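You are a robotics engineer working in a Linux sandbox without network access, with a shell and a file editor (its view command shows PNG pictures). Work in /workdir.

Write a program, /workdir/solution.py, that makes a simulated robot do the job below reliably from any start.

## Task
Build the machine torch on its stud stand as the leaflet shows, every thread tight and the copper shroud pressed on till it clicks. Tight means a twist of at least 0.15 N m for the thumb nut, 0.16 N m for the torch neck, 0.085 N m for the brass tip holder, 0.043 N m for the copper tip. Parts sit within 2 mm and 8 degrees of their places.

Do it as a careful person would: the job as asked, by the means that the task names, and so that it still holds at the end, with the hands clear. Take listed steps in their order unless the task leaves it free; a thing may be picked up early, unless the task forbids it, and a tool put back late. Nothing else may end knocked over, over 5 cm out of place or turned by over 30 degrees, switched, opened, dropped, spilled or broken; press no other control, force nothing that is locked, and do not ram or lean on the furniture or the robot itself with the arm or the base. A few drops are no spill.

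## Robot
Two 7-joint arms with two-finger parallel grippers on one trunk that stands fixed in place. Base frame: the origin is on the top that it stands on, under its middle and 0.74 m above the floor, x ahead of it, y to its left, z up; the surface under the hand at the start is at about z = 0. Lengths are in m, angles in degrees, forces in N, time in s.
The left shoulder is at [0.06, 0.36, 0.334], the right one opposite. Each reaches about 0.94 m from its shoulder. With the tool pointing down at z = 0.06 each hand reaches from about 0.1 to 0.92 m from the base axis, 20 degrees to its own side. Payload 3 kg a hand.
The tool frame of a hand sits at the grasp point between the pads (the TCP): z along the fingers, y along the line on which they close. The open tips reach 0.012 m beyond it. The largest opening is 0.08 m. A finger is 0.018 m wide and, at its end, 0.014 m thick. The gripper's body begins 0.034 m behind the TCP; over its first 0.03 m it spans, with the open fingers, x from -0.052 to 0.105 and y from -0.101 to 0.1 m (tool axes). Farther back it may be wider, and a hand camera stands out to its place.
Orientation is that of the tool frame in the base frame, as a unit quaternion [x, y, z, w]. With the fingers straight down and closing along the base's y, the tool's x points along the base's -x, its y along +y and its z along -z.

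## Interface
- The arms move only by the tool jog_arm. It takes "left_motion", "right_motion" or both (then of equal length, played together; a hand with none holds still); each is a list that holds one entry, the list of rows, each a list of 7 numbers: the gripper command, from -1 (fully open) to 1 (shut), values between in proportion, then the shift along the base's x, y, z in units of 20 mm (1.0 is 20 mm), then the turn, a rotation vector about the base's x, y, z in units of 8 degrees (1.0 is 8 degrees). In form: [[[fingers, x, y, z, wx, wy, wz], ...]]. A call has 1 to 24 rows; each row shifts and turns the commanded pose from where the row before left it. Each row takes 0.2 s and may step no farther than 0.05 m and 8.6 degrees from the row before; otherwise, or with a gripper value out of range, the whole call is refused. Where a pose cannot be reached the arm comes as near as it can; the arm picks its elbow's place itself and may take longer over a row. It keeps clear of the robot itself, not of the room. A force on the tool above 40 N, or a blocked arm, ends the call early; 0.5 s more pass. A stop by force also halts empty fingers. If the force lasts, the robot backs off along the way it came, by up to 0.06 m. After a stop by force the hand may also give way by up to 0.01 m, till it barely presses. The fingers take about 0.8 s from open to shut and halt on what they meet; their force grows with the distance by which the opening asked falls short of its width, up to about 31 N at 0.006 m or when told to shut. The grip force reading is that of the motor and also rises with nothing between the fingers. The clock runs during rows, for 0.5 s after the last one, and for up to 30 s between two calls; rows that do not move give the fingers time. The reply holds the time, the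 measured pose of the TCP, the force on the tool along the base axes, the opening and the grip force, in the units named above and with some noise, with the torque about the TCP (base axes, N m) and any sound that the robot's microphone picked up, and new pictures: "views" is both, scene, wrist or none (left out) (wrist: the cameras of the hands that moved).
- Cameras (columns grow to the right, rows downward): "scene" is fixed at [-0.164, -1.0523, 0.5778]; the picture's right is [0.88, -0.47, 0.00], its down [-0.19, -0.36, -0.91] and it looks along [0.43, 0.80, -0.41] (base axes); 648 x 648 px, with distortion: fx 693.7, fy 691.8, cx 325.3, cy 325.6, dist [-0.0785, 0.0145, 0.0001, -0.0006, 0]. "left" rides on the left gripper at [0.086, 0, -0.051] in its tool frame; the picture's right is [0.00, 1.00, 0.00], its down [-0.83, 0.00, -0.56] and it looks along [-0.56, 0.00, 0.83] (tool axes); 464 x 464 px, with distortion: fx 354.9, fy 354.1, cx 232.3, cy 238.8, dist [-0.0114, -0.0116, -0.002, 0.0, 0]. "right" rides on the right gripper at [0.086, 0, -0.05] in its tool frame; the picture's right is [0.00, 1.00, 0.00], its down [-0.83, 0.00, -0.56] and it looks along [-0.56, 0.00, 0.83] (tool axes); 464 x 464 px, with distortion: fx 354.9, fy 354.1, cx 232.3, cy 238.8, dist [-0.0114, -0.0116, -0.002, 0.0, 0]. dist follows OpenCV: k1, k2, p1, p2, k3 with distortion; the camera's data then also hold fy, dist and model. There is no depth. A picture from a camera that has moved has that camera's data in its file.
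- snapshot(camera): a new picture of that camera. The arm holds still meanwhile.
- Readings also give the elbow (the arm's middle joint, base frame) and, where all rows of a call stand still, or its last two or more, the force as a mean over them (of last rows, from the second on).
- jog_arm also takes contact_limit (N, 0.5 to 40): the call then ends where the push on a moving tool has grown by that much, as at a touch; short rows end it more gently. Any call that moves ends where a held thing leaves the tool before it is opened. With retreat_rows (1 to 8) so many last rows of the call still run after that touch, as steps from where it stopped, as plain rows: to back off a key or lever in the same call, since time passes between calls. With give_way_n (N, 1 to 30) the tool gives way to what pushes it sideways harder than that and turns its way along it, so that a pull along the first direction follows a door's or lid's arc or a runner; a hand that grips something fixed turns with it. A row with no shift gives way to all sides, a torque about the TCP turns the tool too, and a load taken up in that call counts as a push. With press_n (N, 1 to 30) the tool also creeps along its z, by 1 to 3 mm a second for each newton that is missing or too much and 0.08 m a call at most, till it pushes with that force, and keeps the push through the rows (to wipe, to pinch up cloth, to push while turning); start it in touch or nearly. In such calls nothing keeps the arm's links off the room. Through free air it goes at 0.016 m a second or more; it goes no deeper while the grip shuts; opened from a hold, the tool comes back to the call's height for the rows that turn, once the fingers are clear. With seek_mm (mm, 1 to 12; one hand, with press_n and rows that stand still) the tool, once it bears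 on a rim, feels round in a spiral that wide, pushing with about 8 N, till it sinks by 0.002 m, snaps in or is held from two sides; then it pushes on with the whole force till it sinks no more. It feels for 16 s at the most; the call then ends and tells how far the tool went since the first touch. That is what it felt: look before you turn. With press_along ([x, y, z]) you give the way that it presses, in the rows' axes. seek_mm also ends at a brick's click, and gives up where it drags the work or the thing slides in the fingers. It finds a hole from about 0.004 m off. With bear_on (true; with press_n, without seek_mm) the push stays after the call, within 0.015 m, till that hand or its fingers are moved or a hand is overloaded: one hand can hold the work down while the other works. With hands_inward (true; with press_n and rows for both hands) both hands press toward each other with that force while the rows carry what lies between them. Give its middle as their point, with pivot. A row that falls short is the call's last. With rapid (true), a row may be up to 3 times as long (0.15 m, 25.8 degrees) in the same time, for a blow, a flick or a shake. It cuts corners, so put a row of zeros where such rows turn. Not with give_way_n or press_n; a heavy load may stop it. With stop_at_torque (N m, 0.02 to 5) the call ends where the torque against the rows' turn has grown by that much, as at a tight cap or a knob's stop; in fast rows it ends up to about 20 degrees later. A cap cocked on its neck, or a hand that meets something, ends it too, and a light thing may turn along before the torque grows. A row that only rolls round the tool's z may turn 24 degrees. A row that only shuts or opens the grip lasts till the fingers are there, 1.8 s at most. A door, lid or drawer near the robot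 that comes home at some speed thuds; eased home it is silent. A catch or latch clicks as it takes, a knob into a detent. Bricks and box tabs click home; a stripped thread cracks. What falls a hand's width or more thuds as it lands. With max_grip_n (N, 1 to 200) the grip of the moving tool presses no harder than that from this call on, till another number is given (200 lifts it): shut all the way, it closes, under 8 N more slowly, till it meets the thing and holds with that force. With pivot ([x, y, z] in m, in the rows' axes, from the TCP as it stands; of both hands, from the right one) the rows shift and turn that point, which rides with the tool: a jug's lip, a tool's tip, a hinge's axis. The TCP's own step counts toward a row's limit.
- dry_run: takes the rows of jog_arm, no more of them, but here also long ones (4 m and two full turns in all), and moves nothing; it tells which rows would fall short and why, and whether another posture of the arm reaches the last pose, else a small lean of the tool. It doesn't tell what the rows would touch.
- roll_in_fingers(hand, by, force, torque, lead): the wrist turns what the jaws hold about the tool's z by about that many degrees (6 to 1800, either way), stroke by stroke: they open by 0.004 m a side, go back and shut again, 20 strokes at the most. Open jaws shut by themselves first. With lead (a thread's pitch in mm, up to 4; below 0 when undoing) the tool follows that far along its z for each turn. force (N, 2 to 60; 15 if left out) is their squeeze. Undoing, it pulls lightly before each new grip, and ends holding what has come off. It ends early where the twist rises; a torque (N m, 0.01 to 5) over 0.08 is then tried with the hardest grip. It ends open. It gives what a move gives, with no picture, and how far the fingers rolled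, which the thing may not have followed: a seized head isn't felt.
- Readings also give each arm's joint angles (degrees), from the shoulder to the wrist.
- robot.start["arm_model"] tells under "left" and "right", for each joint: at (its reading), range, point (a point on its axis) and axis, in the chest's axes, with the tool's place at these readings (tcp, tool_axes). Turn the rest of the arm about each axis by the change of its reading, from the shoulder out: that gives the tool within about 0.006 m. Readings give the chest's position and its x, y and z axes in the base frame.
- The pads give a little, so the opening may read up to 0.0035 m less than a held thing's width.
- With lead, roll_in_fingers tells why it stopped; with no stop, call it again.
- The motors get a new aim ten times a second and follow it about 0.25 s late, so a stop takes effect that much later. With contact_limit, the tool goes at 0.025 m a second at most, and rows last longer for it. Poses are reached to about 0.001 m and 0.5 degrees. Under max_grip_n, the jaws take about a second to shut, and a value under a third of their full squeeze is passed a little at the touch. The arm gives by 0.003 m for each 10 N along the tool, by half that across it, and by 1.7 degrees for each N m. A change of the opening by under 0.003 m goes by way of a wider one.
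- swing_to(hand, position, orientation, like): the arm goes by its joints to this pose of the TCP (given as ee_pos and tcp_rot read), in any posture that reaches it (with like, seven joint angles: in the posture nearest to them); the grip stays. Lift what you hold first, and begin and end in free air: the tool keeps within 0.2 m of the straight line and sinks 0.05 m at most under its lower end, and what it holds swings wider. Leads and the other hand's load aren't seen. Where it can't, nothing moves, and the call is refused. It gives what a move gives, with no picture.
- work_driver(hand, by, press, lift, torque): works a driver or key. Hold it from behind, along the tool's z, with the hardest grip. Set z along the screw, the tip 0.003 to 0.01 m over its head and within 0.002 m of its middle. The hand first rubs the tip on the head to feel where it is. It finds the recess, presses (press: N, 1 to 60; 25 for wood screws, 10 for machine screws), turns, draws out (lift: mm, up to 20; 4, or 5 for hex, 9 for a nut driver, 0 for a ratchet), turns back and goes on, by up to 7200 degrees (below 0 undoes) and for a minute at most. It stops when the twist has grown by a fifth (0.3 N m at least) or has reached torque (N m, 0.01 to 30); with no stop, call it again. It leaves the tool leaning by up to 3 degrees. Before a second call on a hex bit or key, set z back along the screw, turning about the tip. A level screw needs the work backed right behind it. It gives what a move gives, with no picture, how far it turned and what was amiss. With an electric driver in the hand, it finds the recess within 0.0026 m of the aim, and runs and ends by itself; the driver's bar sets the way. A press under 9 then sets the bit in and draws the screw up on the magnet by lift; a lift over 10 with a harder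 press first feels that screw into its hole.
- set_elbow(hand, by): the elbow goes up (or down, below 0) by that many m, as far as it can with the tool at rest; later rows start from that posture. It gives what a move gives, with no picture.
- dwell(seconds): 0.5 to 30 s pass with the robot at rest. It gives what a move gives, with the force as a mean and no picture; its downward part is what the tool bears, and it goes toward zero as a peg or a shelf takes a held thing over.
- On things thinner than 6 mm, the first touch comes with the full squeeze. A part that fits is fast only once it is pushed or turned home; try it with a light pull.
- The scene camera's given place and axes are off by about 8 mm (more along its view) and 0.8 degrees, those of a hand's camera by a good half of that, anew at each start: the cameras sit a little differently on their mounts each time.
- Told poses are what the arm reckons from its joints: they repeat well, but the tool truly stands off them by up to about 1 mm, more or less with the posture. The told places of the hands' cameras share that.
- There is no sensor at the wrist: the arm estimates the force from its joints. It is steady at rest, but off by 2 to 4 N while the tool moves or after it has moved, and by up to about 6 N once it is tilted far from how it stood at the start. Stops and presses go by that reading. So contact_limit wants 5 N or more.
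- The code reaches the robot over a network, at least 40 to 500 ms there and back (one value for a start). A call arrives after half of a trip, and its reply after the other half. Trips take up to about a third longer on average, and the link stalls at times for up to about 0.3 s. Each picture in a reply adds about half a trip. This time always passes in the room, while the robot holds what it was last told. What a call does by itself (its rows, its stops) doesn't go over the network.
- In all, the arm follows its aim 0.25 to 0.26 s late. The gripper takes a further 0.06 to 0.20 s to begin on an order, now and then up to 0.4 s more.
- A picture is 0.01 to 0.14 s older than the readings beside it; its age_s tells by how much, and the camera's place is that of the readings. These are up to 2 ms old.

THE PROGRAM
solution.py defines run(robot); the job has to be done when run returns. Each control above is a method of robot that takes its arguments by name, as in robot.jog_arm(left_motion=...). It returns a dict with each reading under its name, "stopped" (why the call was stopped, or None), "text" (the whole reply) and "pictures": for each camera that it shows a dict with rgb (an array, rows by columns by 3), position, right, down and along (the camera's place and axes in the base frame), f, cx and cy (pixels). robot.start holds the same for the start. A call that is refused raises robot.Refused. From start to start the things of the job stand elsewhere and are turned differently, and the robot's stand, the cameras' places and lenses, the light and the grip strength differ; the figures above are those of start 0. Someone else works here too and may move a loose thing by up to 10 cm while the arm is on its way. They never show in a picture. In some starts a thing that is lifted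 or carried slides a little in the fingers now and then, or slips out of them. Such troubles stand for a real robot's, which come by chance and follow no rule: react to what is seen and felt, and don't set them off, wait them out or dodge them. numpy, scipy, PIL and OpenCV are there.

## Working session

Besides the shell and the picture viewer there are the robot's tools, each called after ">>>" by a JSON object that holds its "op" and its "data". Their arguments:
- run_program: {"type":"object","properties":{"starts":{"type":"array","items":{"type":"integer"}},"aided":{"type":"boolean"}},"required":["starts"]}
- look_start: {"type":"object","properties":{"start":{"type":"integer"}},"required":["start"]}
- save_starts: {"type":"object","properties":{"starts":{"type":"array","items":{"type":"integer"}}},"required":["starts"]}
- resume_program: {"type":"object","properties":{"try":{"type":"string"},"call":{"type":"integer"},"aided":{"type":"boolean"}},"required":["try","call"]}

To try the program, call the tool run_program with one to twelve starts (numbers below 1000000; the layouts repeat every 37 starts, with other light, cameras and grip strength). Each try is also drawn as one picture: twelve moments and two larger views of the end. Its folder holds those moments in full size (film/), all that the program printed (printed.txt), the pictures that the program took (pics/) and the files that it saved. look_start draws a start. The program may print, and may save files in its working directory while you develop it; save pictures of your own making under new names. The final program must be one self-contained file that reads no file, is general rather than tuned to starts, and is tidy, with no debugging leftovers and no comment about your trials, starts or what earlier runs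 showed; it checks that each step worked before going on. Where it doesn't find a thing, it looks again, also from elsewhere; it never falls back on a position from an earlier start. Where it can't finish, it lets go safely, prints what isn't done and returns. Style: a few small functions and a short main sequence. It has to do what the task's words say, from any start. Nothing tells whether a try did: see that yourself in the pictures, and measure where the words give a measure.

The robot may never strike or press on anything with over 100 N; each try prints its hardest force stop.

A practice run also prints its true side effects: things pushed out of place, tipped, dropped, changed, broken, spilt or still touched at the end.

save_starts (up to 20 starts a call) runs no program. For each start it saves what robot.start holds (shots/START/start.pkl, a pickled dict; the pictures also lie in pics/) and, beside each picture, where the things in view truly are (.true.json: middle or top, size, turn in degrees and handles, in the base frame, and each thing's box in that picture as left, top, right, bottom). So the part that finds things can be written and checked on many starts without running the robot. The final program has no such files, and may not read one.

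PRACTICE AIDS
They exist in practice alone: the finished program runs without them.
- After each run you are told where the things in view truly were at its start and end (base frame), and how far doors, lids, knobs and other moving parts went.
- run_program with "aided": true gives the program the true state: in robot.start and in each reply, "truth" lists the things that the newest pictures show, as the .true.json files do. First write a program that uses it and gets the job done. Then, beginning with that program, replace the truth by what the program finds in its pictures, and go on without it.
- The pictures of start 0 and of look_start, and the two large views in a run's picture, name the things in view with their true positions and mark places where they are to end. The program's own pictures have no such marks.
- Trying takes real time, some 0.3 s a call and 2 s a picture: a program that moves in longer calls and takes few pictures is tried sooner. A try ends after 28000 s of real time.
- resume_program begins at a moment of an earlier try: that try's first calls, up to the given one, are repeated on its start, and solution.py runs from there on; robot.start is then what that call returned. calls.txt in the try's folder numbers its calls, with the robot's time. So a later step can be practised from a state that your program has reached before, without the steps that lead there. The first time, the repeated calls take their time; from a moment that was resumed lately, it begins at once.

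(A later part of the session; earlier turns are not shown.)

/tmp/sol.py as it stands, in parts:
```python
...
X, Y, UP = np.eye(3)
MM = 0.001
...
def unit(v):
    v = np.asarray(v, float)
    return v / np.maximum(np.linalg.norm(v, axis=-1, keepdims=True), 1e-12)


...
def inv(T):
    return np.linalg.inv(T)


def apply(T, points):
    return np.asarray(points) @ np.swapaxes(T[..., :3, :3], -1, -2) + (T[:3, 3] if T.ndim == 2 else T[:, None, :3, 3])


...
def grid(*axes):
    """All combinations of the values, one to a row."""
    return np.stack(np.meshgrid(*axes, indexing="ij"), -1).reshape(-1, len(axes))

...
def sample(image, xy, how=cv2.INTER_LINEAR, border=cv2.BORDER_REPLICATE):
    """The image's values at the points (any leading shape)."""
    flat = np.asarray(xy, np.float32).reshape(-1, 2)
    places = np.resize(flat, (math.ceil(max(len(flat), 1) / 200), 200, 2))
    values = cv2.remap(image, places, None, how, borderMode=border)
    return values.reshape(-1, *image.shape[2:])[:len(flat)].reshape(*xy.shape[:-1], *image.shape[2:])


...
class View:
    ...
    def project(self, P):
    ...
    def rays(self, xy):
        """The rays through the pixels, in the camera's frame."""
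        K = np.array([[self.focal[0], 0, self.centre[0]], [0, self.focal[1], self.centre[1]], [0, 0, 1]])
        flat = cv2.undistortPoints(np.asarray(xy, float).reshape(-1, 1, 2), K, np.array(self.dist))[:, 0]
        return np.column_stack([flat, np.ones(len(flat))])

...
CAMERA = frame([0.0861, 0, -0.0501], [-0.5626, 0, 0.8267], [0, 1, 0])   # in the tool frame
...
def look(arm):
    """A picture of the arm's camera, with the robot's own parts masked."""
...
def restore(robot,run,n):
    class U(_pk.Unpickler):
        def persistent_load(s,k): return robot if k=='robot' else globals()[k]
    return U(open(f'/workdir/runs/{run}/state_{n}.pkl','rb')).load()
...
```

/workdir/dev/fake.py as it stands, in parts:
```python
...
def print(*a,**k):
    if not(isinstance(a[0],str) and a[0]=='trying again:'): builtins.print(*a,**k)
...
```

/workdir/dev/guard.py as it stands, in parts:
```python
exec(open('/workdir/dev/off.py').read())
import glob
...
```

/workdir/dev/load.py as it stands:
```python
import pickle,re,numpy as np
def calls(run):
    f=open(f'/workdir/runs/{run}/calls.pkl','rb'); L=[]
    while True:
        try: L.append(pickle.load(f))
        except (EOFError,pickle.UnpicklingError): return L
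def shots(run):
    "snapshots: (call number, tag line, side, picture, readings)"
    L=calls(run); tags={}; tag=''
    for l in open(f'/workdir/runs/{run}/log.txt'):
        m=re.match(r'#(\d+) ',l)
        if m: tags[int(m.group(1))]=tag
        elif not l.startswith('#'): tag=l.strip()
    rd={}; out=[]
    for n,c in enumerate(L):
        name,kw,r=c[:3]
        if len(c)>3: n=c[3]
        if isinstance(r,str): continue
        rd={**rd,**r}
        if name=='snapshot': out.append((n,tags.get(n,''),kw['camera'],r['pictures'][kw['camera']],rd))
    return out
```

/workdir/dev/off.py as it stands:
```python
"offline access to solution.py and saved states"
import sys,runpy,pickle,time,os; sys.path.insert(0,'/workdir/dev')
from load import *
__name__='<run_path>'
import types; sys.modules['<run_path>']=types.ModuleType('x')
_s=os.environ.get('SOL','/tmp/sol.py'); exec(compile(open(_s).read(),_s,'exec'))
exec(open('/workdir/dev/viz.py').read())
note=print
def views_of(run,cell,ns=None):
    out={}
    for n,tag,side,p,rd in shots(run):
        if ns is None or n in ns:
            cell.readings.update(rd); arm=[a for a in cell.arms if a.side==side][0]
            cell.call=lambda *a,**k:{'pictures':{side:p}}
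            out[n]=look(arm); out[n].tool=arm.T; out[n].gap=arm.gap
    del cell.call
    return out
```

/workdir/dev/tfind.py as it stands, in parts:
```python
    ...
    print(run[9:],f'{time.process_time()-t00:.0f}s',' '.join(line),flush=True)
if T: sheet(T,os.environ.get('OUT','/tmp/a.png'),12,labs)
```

```bash
cd /workdir; grep -av "^#" runs/032_start166/log.txt | sed -n '1,/mount brass tip holder/p' | grep -aE "PICK|PUT|home_in|as seen|check_grip|lower" | cut -c1-150 | awk '/PICK|PUT/{s=($0~/right/)} s' | head -90
```

```text
PICK insulating plate right 10.2 10.0 [-29.3   0.   14.9] 10
   home_in 0.56 0.66 [ 0.6 -0.6  0.8] [ 0.  -0.  -0.1] <1 -0 0 t0/0>
   home_in 0.62 0.8 [0.6 0.8 0.1] [-0.  -0.  -0.2] <1 1 -0 t0/0>
   check_grip 0.63 0.65 [-0.1 -0.3 -0.5] [-0.9  0.4  0.9] 0.2  <2 0 0 t0/0>
PUT insulating plate right [ 61.  16.   2. 130.  -8.  43. -20.]
   check_grip 0.31 0.6 [-0.2  0.1  0.8] [-1.   0.2  0.8] -0.3 TURNED <1 1 -1 t0/0>
   as seen 1 0.69 [0.2 1.5 0.2] [ 0.   -0.   -0.23]
   check_grip 0.74 0.78 [-0.1  0.1  0.1] [-0.1  0.1  0.5] 0.5  <1 2 -1 t0/0>
   as seen 2 0.65 [ 0.1  1.5 -0. ] [ 0.   -0.   -0.23]
   lower -0.0 of 62.8 [0.2 0.2]
   as seen 1 0.75 [ 0.1  1.4 -0. ] [-0.   -0.   -0.28]
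PICK die spring right 7.6 -20.0 [-1.4  0.  26.3] 20
   home_in 0.51 0.54 [ 1.1 -0.   1.2] [ 0.  -0.   0.1] <2 -0 1 t0/0>
   home_in 0.51 0.55 [ 1.3 -0.2  1.3] [ 0.  -0.   0.1] <2 -0 1 t0/0>
   check_grip 0.48 0.6 [-0.1  0.3 -0.7] [-2.1  0.1  1.1] -14.9  <2 -1 1 t0/0>
PUT die spring right [109.  18. -40. 136. -18.  30. 101.]
   check_grip 0.53 0.53 [-0.2  0.4 -1.1] [-0.5  0.3 -0.8] -1.1  <-2 2 2 t0/1>
   as seen 2 0.44 [-0.4  0.6  3.1] [-0.  0. -1.]
   check_grip 0.6 0.62 [-0.1  0.5 -0.6] [-0.2  0.7 -1. ] -0.2  <-1 2 1 t0/0>
   as seen 3 0.49 [0.4 1.2 2.2] [ 0.   -0.   -0.36]
   lower 10.9 of 11.8 [0.4 0.1]
   check_grip 0.58 0.59 [-0.4  0.5 -3.5] [-0.7  0.5 -3.4] -0.0  <-2 2 0 t1/13>
   check_grip 0.36 0.45 [ 0.1 -0.3  0.2] [-0.2 -0.2 -2.5] -0.3 TURNED <-3 3 1 t1/20>
   lower 6.0
   check_grip 0.45 0.44 [0.3 0.  2.9] [0.  0.1 1.1] -2.8  <-2 2 -1 t0/19>
   as seen 2 0.4 [1.1 1.5 0.8] [ 0.    0.   -0.53]
   check_grip 0.47 0.49 [-0.1  0.2 -0.4] [ 0.   0.2 -0.4] 1.5  <-3 3 -1 t0/19>
   as seen 3 0.49 [0.7 0.1 2.5] [ 0.  -0.  -0.2]
   lower 8.7 of 11.8 [-0.2  0.8]
   check_grip 0.43 0.43 [ 0.  -0.3  0. ] [ 0.1 -0.2 -1. ] 1.8  <-2 2 -3 t0/12>
   as seen 1 0.73 [ 2.  -0.1  1.1] [ 0.    0.   -0.54]
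PICK die spring right 1.7 0.0 [ 0.   0.  26.5] 0
   home_in 0.5 0.5 [-0.   0.4  1. ] [ 0.  0. -0.] <0 1 1 t0/0>
   home_in 0.61 0.74 [0.  0.6 1.5] [ 0.  0. -0.] <1 1 1 t0/0>
   check_grip 0.82 0.83 [-0.   0.8 -0.8] [-0.   0.9 -0.8] -0.4  <-0 1 1 t0/0>
PUT die spring right [ 65.  18.   1. 129.  -1.  33.  52.]
   check_grip 0.8 0.8 [-0.  -0.5 -0.8] [-0.1 -0.5 -0.8] -0.2  <0 1 1 t0/0>
   as seen 2 0.46 [-0.1  1.1  1.2] [-0.   -0.   -0.24]
   check_grip 0.81 0.83 [-0.   0.3 -0.4] [-0.1  0.3 -0.4] -0.5  <1 1 1 t0/0>
   as seen 3 0.45 [-0.   0.4  2.2] [-0.   -0.   -0.28]
   lower -1.3 of 11.8 [-0.2  0.2]
   as seen 1 0.59 [2.1 1.3 0.9] [ 0.    0.   -0.38]
PICK neck plate right 2.0 0.0 [ 0.  0. 23.] 0
   home_in 0.49 0.47 [ 0.8 -0.1  2.9] [ 0.  -0.  -0.3] <1 -0 2 t0/3>
   home_in 0.54 0.69 [-0.9  1.1  0.5] [-0.  -0.  -0.3] <-0 1 -0 t0/3>
   check_grip 0.59 0.57 [-0.   0.6 -0.9] [-0.2  0.5 -0.7] -0.9  <-1 0 1 t0/2>
PUT neck plate right [ 63.  16.   2. 131.  -1.  33. -25.]
   check_grip 0.53 0.56 [-0.   0.3 -1.1] [-0.1  0.2 -0.8] 0.4  <0 1 1 t0/2>
   as seen 2 0.37 [0.2 1.7 0.6] [ 0.   -0.   -0.48]
   check_grip 0.53 0.46 [ 0.   1.3 -1.5] [-0.1  0.3 -0.8] 0.6  <0 1 1 t0/2>
   as seen 3 0.49 [-0.2  1.8  0.6] [-0.   -0.   -0.21]
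   lower 0.2 of 38.7 [-0.   0.3]
   as seen 1 0.49 [-0.1  1.8  0.2] [-0.   -0.   -0.31]
PICK thumb nut right 2.1 0.0 [ 0.   0.  15.8] 9
   home_in 0.38 0.38 [-0.4  0.7  1.3] [0.4 1.  0.6] <1 1 1 t8/0>
   home_in 0.42 0.61 [-0.7  0.4  1.1] [-1.   3.2  0.5] <1 1 1 t6/0>
   check_grip 0.4 0.47 [-0.   0.  -1.4] [ 0.1 -0.2 -1.1] 2.3  <1 1 1 t6/1>
PUT thumb nut right [ 65.  23.   1. 122.  -1.  35.  97.]
   check_grip 0.39 0.45 [ 0.   0.7 -0.8] [ 0.2  0.4 -0.1] 4.5  <2 0 1 t0/6>
   as seen 2 0.54 [1.3 1.5 1.2] [ 0.    0.   -0.07]
   check_grip 0.38 0.45 [ 0.   0.5 -0.8] [ 0.3  0.5 -0.5] 7.3  <1 0 0 t0/6>
   as seen 3 0.54 [1.2 1.5 1.4] [ 0.    0.   -0.04]
   lower 7.6 of 10.4 [ 0.2 -0.2]
   check_grip 0.41 0.43 [-0.   0.3  0.1] [-0.   0.3  0.1] 0.2  <2 1 0 t0/0>
   as seen 1 0.68 [2.9 1.1 0.3] [ 0.    0.   -0.12]
   home_in 0.44 0.25 [-1.6 -1.1  0.1] [-0.  -0.   0.1] <0 1 1 t0/0>
   home_in 0.34 0.18 [-1.7 -1.1 -0.1] [-0.  -0.   0.1] <0 1 1 t0/0>
PICK insulator ring right 2.2 180.0 [ 0.  0. -6.] 3
   home_in 0.62 0.64 [0.7 0.7 1.2] [-0.  -1.8 -0.2] <1 1 1 t178/0>
   home_in 0.54 0.53 [0.6 0.8 0.8] [ 0.1 -2.1 -0.4] <1 1 0 t178/0>
   check_grip 0.55 0.55 [-0.   0.5 -0.4] [-0.1  0.5 -0.4] -1.3  <1 1 0 t178/0>
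PUT insulator ring right [ 62.   9.   3. 130.  -1.  41. -55.]
   check_grip 0.48 0.65 [-0.  -0.2 -0.2] [ 0.2  0.1 -0.6] 3.8  <0 1 -0 t180/1>
   as seen 2 0.59 [0.5 1.4 2.9] [ 0. -0. -0.]
   check_grip 0.55 0.58 [-0.  -0.2 -0.2] [ 0.1 -0.3 -0.4] 2.1  <0 1 -1 t180/1>
   as seen 3 0.57 [0.4 1.4 2.3] [ 0. -0. -0.]
   lower -0.8 of 15.8 [-0.2  0.9]
   as seen 1 0.74 [-0.1  2.5  0.7] [ 0. -0. -0.]
```

```bash
cd /workdir; cat > /tmp/t3.py <<'EOF'
import sys; sys.path.insert(0,'/workdir/dev')
from load import *
import cv2
T=[]
for run,ns in (('032_start166',(60,100)),('032_start158',(62,655)),('032_start180',(20,90))):
    S=shots(run); row=[]
    for n0 in ns:
        n,tag,side,p,rd=min(S,key=lambda s:abs(s[0]-n0))
        im=(255*(p['rgb'][:150,:,::-1]/255.)**0.7).astype('uint8'); im=cv2.resize(im,None,fx=2,fy=2,interpolation=cv2.INTER_CUBIC)
        cv2.putText(im,f'{run} {n} {side} {rd[side+"_finger_gap"]}',(300,290),0,0.6,(0,255,255),1); row.append(im)
    T.append(np.hstack(row))
cv2.imwrite('/tmp/a.png',np.vstack(T))
EOF
python3 /tmp/t3.py
```

```text
(no output)
```

View /tmp/a.png

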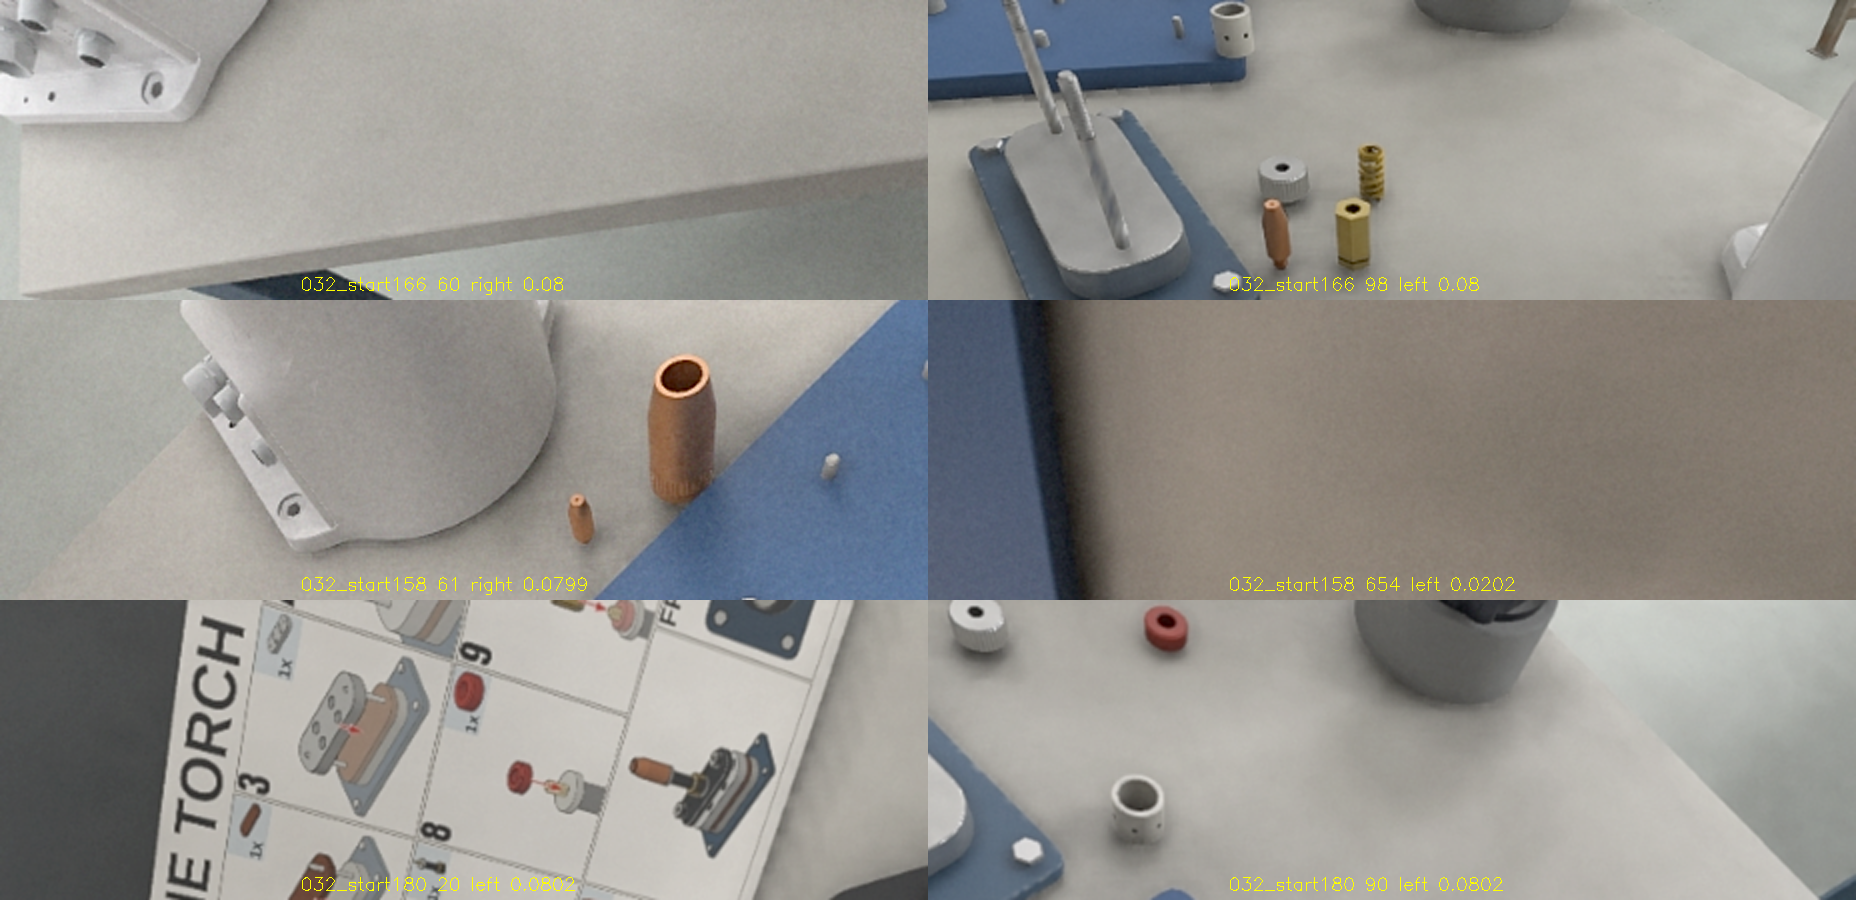

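```bash
cd /workdir; sed -i "s/p\['rgb'\]\[:150,:,::-1\]/p['rgb'][-150:,:,::-1]/; s/(300,290)/(300,20)/" /tmp/t3.py; python3 /tmp/t3.py
```

```text
(no output)
```

View /tmp/a.png

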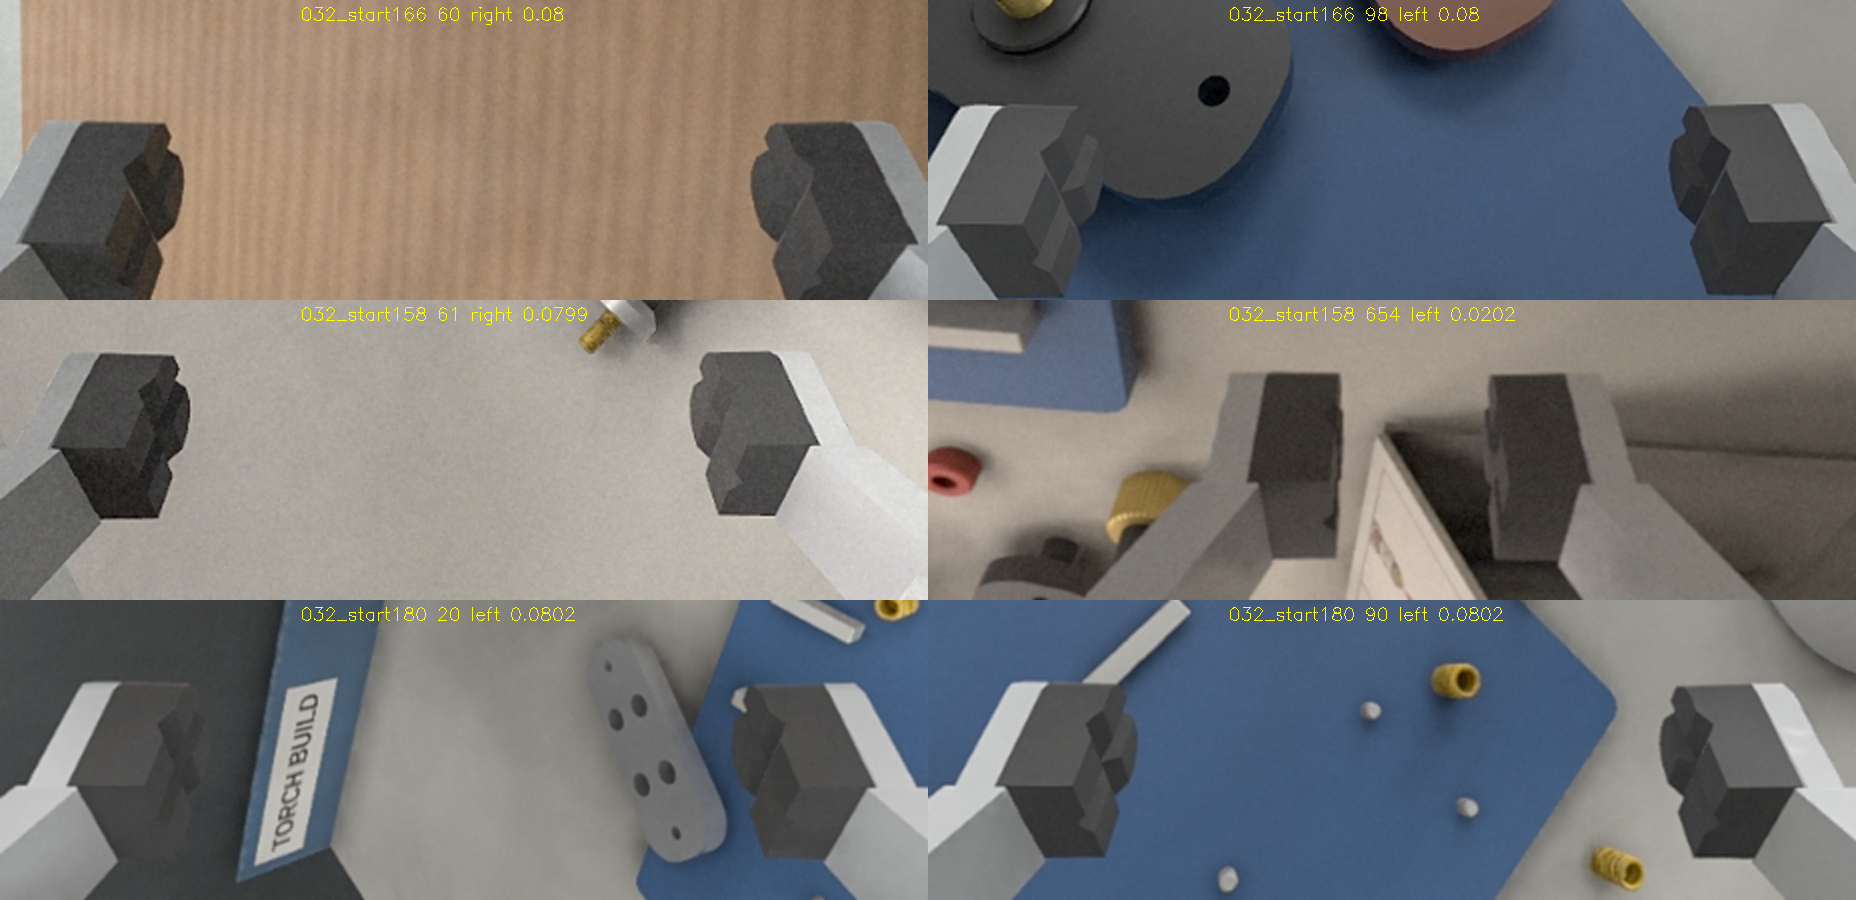

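```bash
cd /workdir; cat > dev/pads.py <<'EOF'
exec(open('/workdir/dev/off.py').read())
import glob
def first_shots(run,n0):
    f=open(f'/workdir/runs/{run}/calls.pkl','rb'); rd={}; out=[]
    while True:
        c=pickle.load(f)
        if c[3]>n0: return out
        if isinstance(c[2],dict):
            rd={**rd,**c[2]}
            if c[0]=='snapshot': out.append((c[3],c[1]['camera'],c[2]['pictures'][c[1]['camera']],rd))
DATA={}
for run in sorted(os.path.basename(r) for r in glob.glob('/workdir/runs/03[0-2]_*')):
    n0=min(int(f.split('_')[-1][:-4]) for f in glob.glob(f'/workdir/runs/{run}/state_*.pkl'))
    cell=restore(None,run,n0)[0]; V=[]
    for n,side,p,rd in first_shots(run,n0)[:32]:
        cell.readings.update(rd); arm=cell.arms[side=='right']
        cell.call=lambda *a,**k:{'pictures':{side:p}}
        v=look(arm); V.append(dict(n=n,side=side,p=p,rd={k:x for k,x in rd.items() if k not in('pictures','text')}))
    DATA[run]=(V,n0)
    pickle.dump(DATA[run],open(f'/tmp/first_{run}.pkl','wb')); print(run,n0,[(v['n'],v['side'][0]) for v in V][:16][-4:],flush=True)
EOF
time python3 dev/pads.py | tail -8
```

```text
032_start166 92 [(46, 'r'), (49, 'r'), (51, 'r'), (53, 'r')]
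032_start170 93 [(47, 'r'), (50, 'r'), (52, 'r'), (54, 'r')]
032_start173 96 [(46, 'r'), (49, 'r'), (51, 'r'), (53, 'r')]
032_start175 95 [(47, 'r'), (50, 'r'), (52, 'r'), (54, 'r')]
032_start178 96 [(49, 'r'), (52, 'r'), (54, 'r'), (56, 'r')]
032_start180 93 [(46, 'r'), (49, 'r'), (51, 'r'), (53, 'r')]
032_start182 138 [(48, 'r'), (51, 'r'), (53, 'r'), (55, 'r')]
032_start184 95 [(47, 'r'), (50, 'r'), (52, 'r'), (54, 'r')]
real	0m9.801s
user	0m5.520s
sys	0m2.611s
```

```bash
cd /workdir; cat > dev/pads2.py <<'EOF'
exec(open('/workdir/dev/off.py').read())
import glob
PAD=np.array([8.8,47.6,12])*MM
def load_first(run):
    V,n0=pickle.load(open(f'/tmp/first_{run}.pkl','rb')); cell=restore(None,run,n0)[0]; out=[]
    for v in V:
        cell.readings.update(v['rd']); arm=cell.arms[v['side']=='right']
        cell.call=lambda *a,**k:{'pictures':{v['side']:v['p']}}
        w=look(arm); w.tool=arm.T; w.gap=arm.gap; w.n=v['n']; out.append(w)
    return cell,out,V
def pad_px(views):
    view=views[0]
    shade=cv2.GaussianBlur(np.log(np.median([v.rgb[...,1] for v in views],axis=0)+10).astype(np.float32),(0,0),0.7)
    shifts=grid(np.arange(-30,30,0.25),np.arange(-30,30,0.25)); out=[]
    for side in (-1,1):
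        corner=PAD*[1,side,1]; steps=np.arange(1,7)[:,None]*MM; score=1
        for along,outward in ((-side*Y,UP),(-2.5*UP,side*Y)):
            P=corner+steps*along
            a,b=(view.project(apply(view.tool,P+k*0.3*MM*outward)) for k in (1,-1))
            score=score*(sample(shade,a+shifts[:,None])-sample(shade,b+shifts[:,None])).mean(1).clip(0)
        out.append((view.project(apply(view.tool,corner))+shifts[score.argmax()],shifts[score.argmax()],score.max()))
    return out,shade
if __name__!='x' and not os.environ.get('NORUN'):
  tiles=[]; res=[]
  for run in sorted(f[11:-4] for f in glob.glob('/tmp/first_*.pkl')):
    cell,views,V=load_first(run)
    for arm in cell.arms:
        own=[v for v in views[:14] if v.arm is arm][:7]
        out,shade=pad_px(own); v=own[0]
        cam=inv(v.tool)@v.T; rays=v.rays([o[0] for o in out])@cam[:3,:3].T
        # scale so that the corners are 2*PAD[1] apart
        s=2*PAD[1]/np.linalg.norm(rays[1]-rays[0]); mid=cam[:3,3]+s*rays.mean(0)
        res.append((run,arm.side,(mid-PAD*[1,0,1])*1000,[o[2] for o in out]))
        im=cv2.cvtColor(np.clip((shade-3)*100,0,255).astype(np.uint8),cv2.COLOR_GRAY2BGR)
        for o in out:
            x,y=o[0]; t=cv2.warpAffine(im,np.array([[2,0,40-2*x],[0,2,30-2*y]]),(80,80)); cv2.circle(t,(40,30),2,(0,0,255),-1); tiles.append(t)
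  R=np.array([r[2] for r in res]); along=np.array([-0.5626,0,0.8267]); ray=unit(PAD*[1,0,1]-CAMERA[:3,3]); perp=np.cross(ray,Y)
  print('mean',R.mean(0),'sd ray,perp,y',(R@ray).std(),(R@perp).std(),R[:,1].std(), 'min score',min(min(r[3]) for r in res))
  for r in res: d=r[2]-R.mean(0); print(r[0][:3]+r[0][9:],r[1][0],f'ray {d@ray:.1f} perp {d@perp:.1f} y {d[1]:.1f}',end=' | ')
  cv2.imwrite('/tmp/a.png',np.vstack([np.hstack(tiles[i:i+16]) for i in range(0,len(tiles),16)]))
EOF
time python3 dev/pads2.py
```

```text
mean [ 2.2301  0.0705 -3.6106] sd ray,perp,y 2.936381846287246 1.1617145384626881 1.0126502419175618 min score 0.008200218
030100 l ray 0.3 perp -2.2 y -0.5 | 030100 r ray -1.4 perp 0.2 y -0.0 | 030101 l ray -0.4 perp 0.3 y -0.3 | 030101 r ray -1.2 perp 0.3 y 0.1 | 030105 l ray -1.7 perp 0.3 y 0.3 | 030105 r ray 1.0 perp 0.4 y 0.8 | 030108 l ray -1.6 perp 0.4 y 1.0 | 030108 r ray -0.7 perp 0.5 y 0.7 | 030109 l ray -2.0 perp -0.0 y 1.0 | 030109 r ray 0.5 perp 0.4 y 0.8 | 03075 l ray -2.5 perp -0.5 y -1.4 | 03075 r ray -0.2 perp 1.0 y 0.1 | 03084 l ray 2.1 perp -3.8 y -2.6 | 03084 r ray 0.0 perp 0.6 y -0.2 | 03085 l ray 1.0 perp -3.4 y -1.0 | 03085 r ray -1.3 perp -0.1 y 1.7 | 03087 l ray -0.0 perp 0.3 y -0.0 | 03087 r ray -0.4 perp 0.6 y 0.0 | 03093 l ray 0.5 perp -1.0 y -0.7 | 03093 r ray -1.7 perp 1.0 y 0.5 | 03094 l ray 0.4 perp -2.6 y -0.9 | 03094 r ray 0.1 perp -0.2 y -0.6 | 03095 l ray 0.7 perp -0.3 y -0.4 | 03095 r ray -1.1 perp 0.3 y 0.9 | 031112 l ray -2.2 perp -0.8 y -0.4 | 031112 r ray 1.8 perp 0.6 y -0.8 | 031115 l ray 1.6 perp -3.0 y -0.6 | 031115 r ray -1.6 perp -0.2 y 0.8 | 031119 l ray 10.6 perp 0.2 y 3.3 | 031119 r ray -1.9 perp 0.1 y 0.1 | 031121 l ray 1.3 perp -1.9 y -1.5 | 031121 r ray 0.1 perp 0.1 y -0.5 | 031125 l ray 0.5 perp 0.9 y 0.5 |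 031125 r ray -1.5 perp 0.3 y 0.0 | 031127 l ray -1.3 perp -0.2 y -0.1 | 031127 r ray 10.7 perp 0.6 y -4.2 | 031128 l ray -1.0 perp 0.1 y 0.9 | 031128 r ray -0.1 perp 0.3 y 0.5 | 031134 l ray -1.0 perp -0.2 y 0.8 | 031134 r ray 1.4 perp -2.6 y 1.3 | 031138 l ray -1.9 perp 0.2 y 0.1 | 031138 r ray 16.6 perp 3.6 y -0.7 | 031140 l ray -1.4 perp 0.3 y -0.4 | 031140 r ray 0.4 perp 0.6 y -0.2 | 031144 l ray 0.7 perp -0.3 y -0.9 | 031144 r ray 0.3 perp 0.4 y 1.3 | 031145 l ray -1.6 perp 0.5 y 1.0 | 031145 r ray -0.9 perp 0.4 y 1.3 | 032157 l ray -1.1 perp -1.8 y 1.0 | 032157 r ray 0.0 perp -0.0 y 0.1 | 032158 l ray 1.1 perp -1.8 y -0.4 | 032158 r ray -1.6 perp 0.6 y 0.3 | 032160 l ray -2.0 perp 0.5 y -0.4 | 032160 r ray -0.8 perp 1.1 y 0.4 | 032163 l ray -1.4 perp 0.1 y -0.6 | 032163 r ray -0.8 perp 0.2 y -0.6 | 032166 l ray -1.5 perp -0.2 y -0.4 | 032166 r ray 2.0 perp 0.8 y 0.4 | 032170 l ray -2.7 perp -0.0 y 1.3 | 032170 r ray -0.4 perp 0.4 y -1.4 | 032173 l ray -1.5 perp -0.4 y 0.1 | 032173 r ray -0.6 perp 0.5 y -0.3 | 032175 l ray -0.5 perp -0.0 y 0.3 | 032175 r ray -0.8 perp 1.1 y -0.1 | 032178 l ray -1.3 perp 1.0 y -1.2 | 032178 r ray -2.1 perp 1.0 y 1.4 | 032180 l ray -1.8 perp -0.0 y -0.6 | 032180 r ray 1.2 perp 1.0 y -0.2 | 032182 l ray -2.7 perp 0.9 y 0.6 | 032182 r ray 0.7 perp 1.3 y 0.1 | 032184 l ray -0.6 perp 0.1 y -0.6 | 032184 r ray -0.5 perp 1.2 y 0.5 | 
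real	0m10.479s
user	0m9.520s
sys	0m0.689s
```

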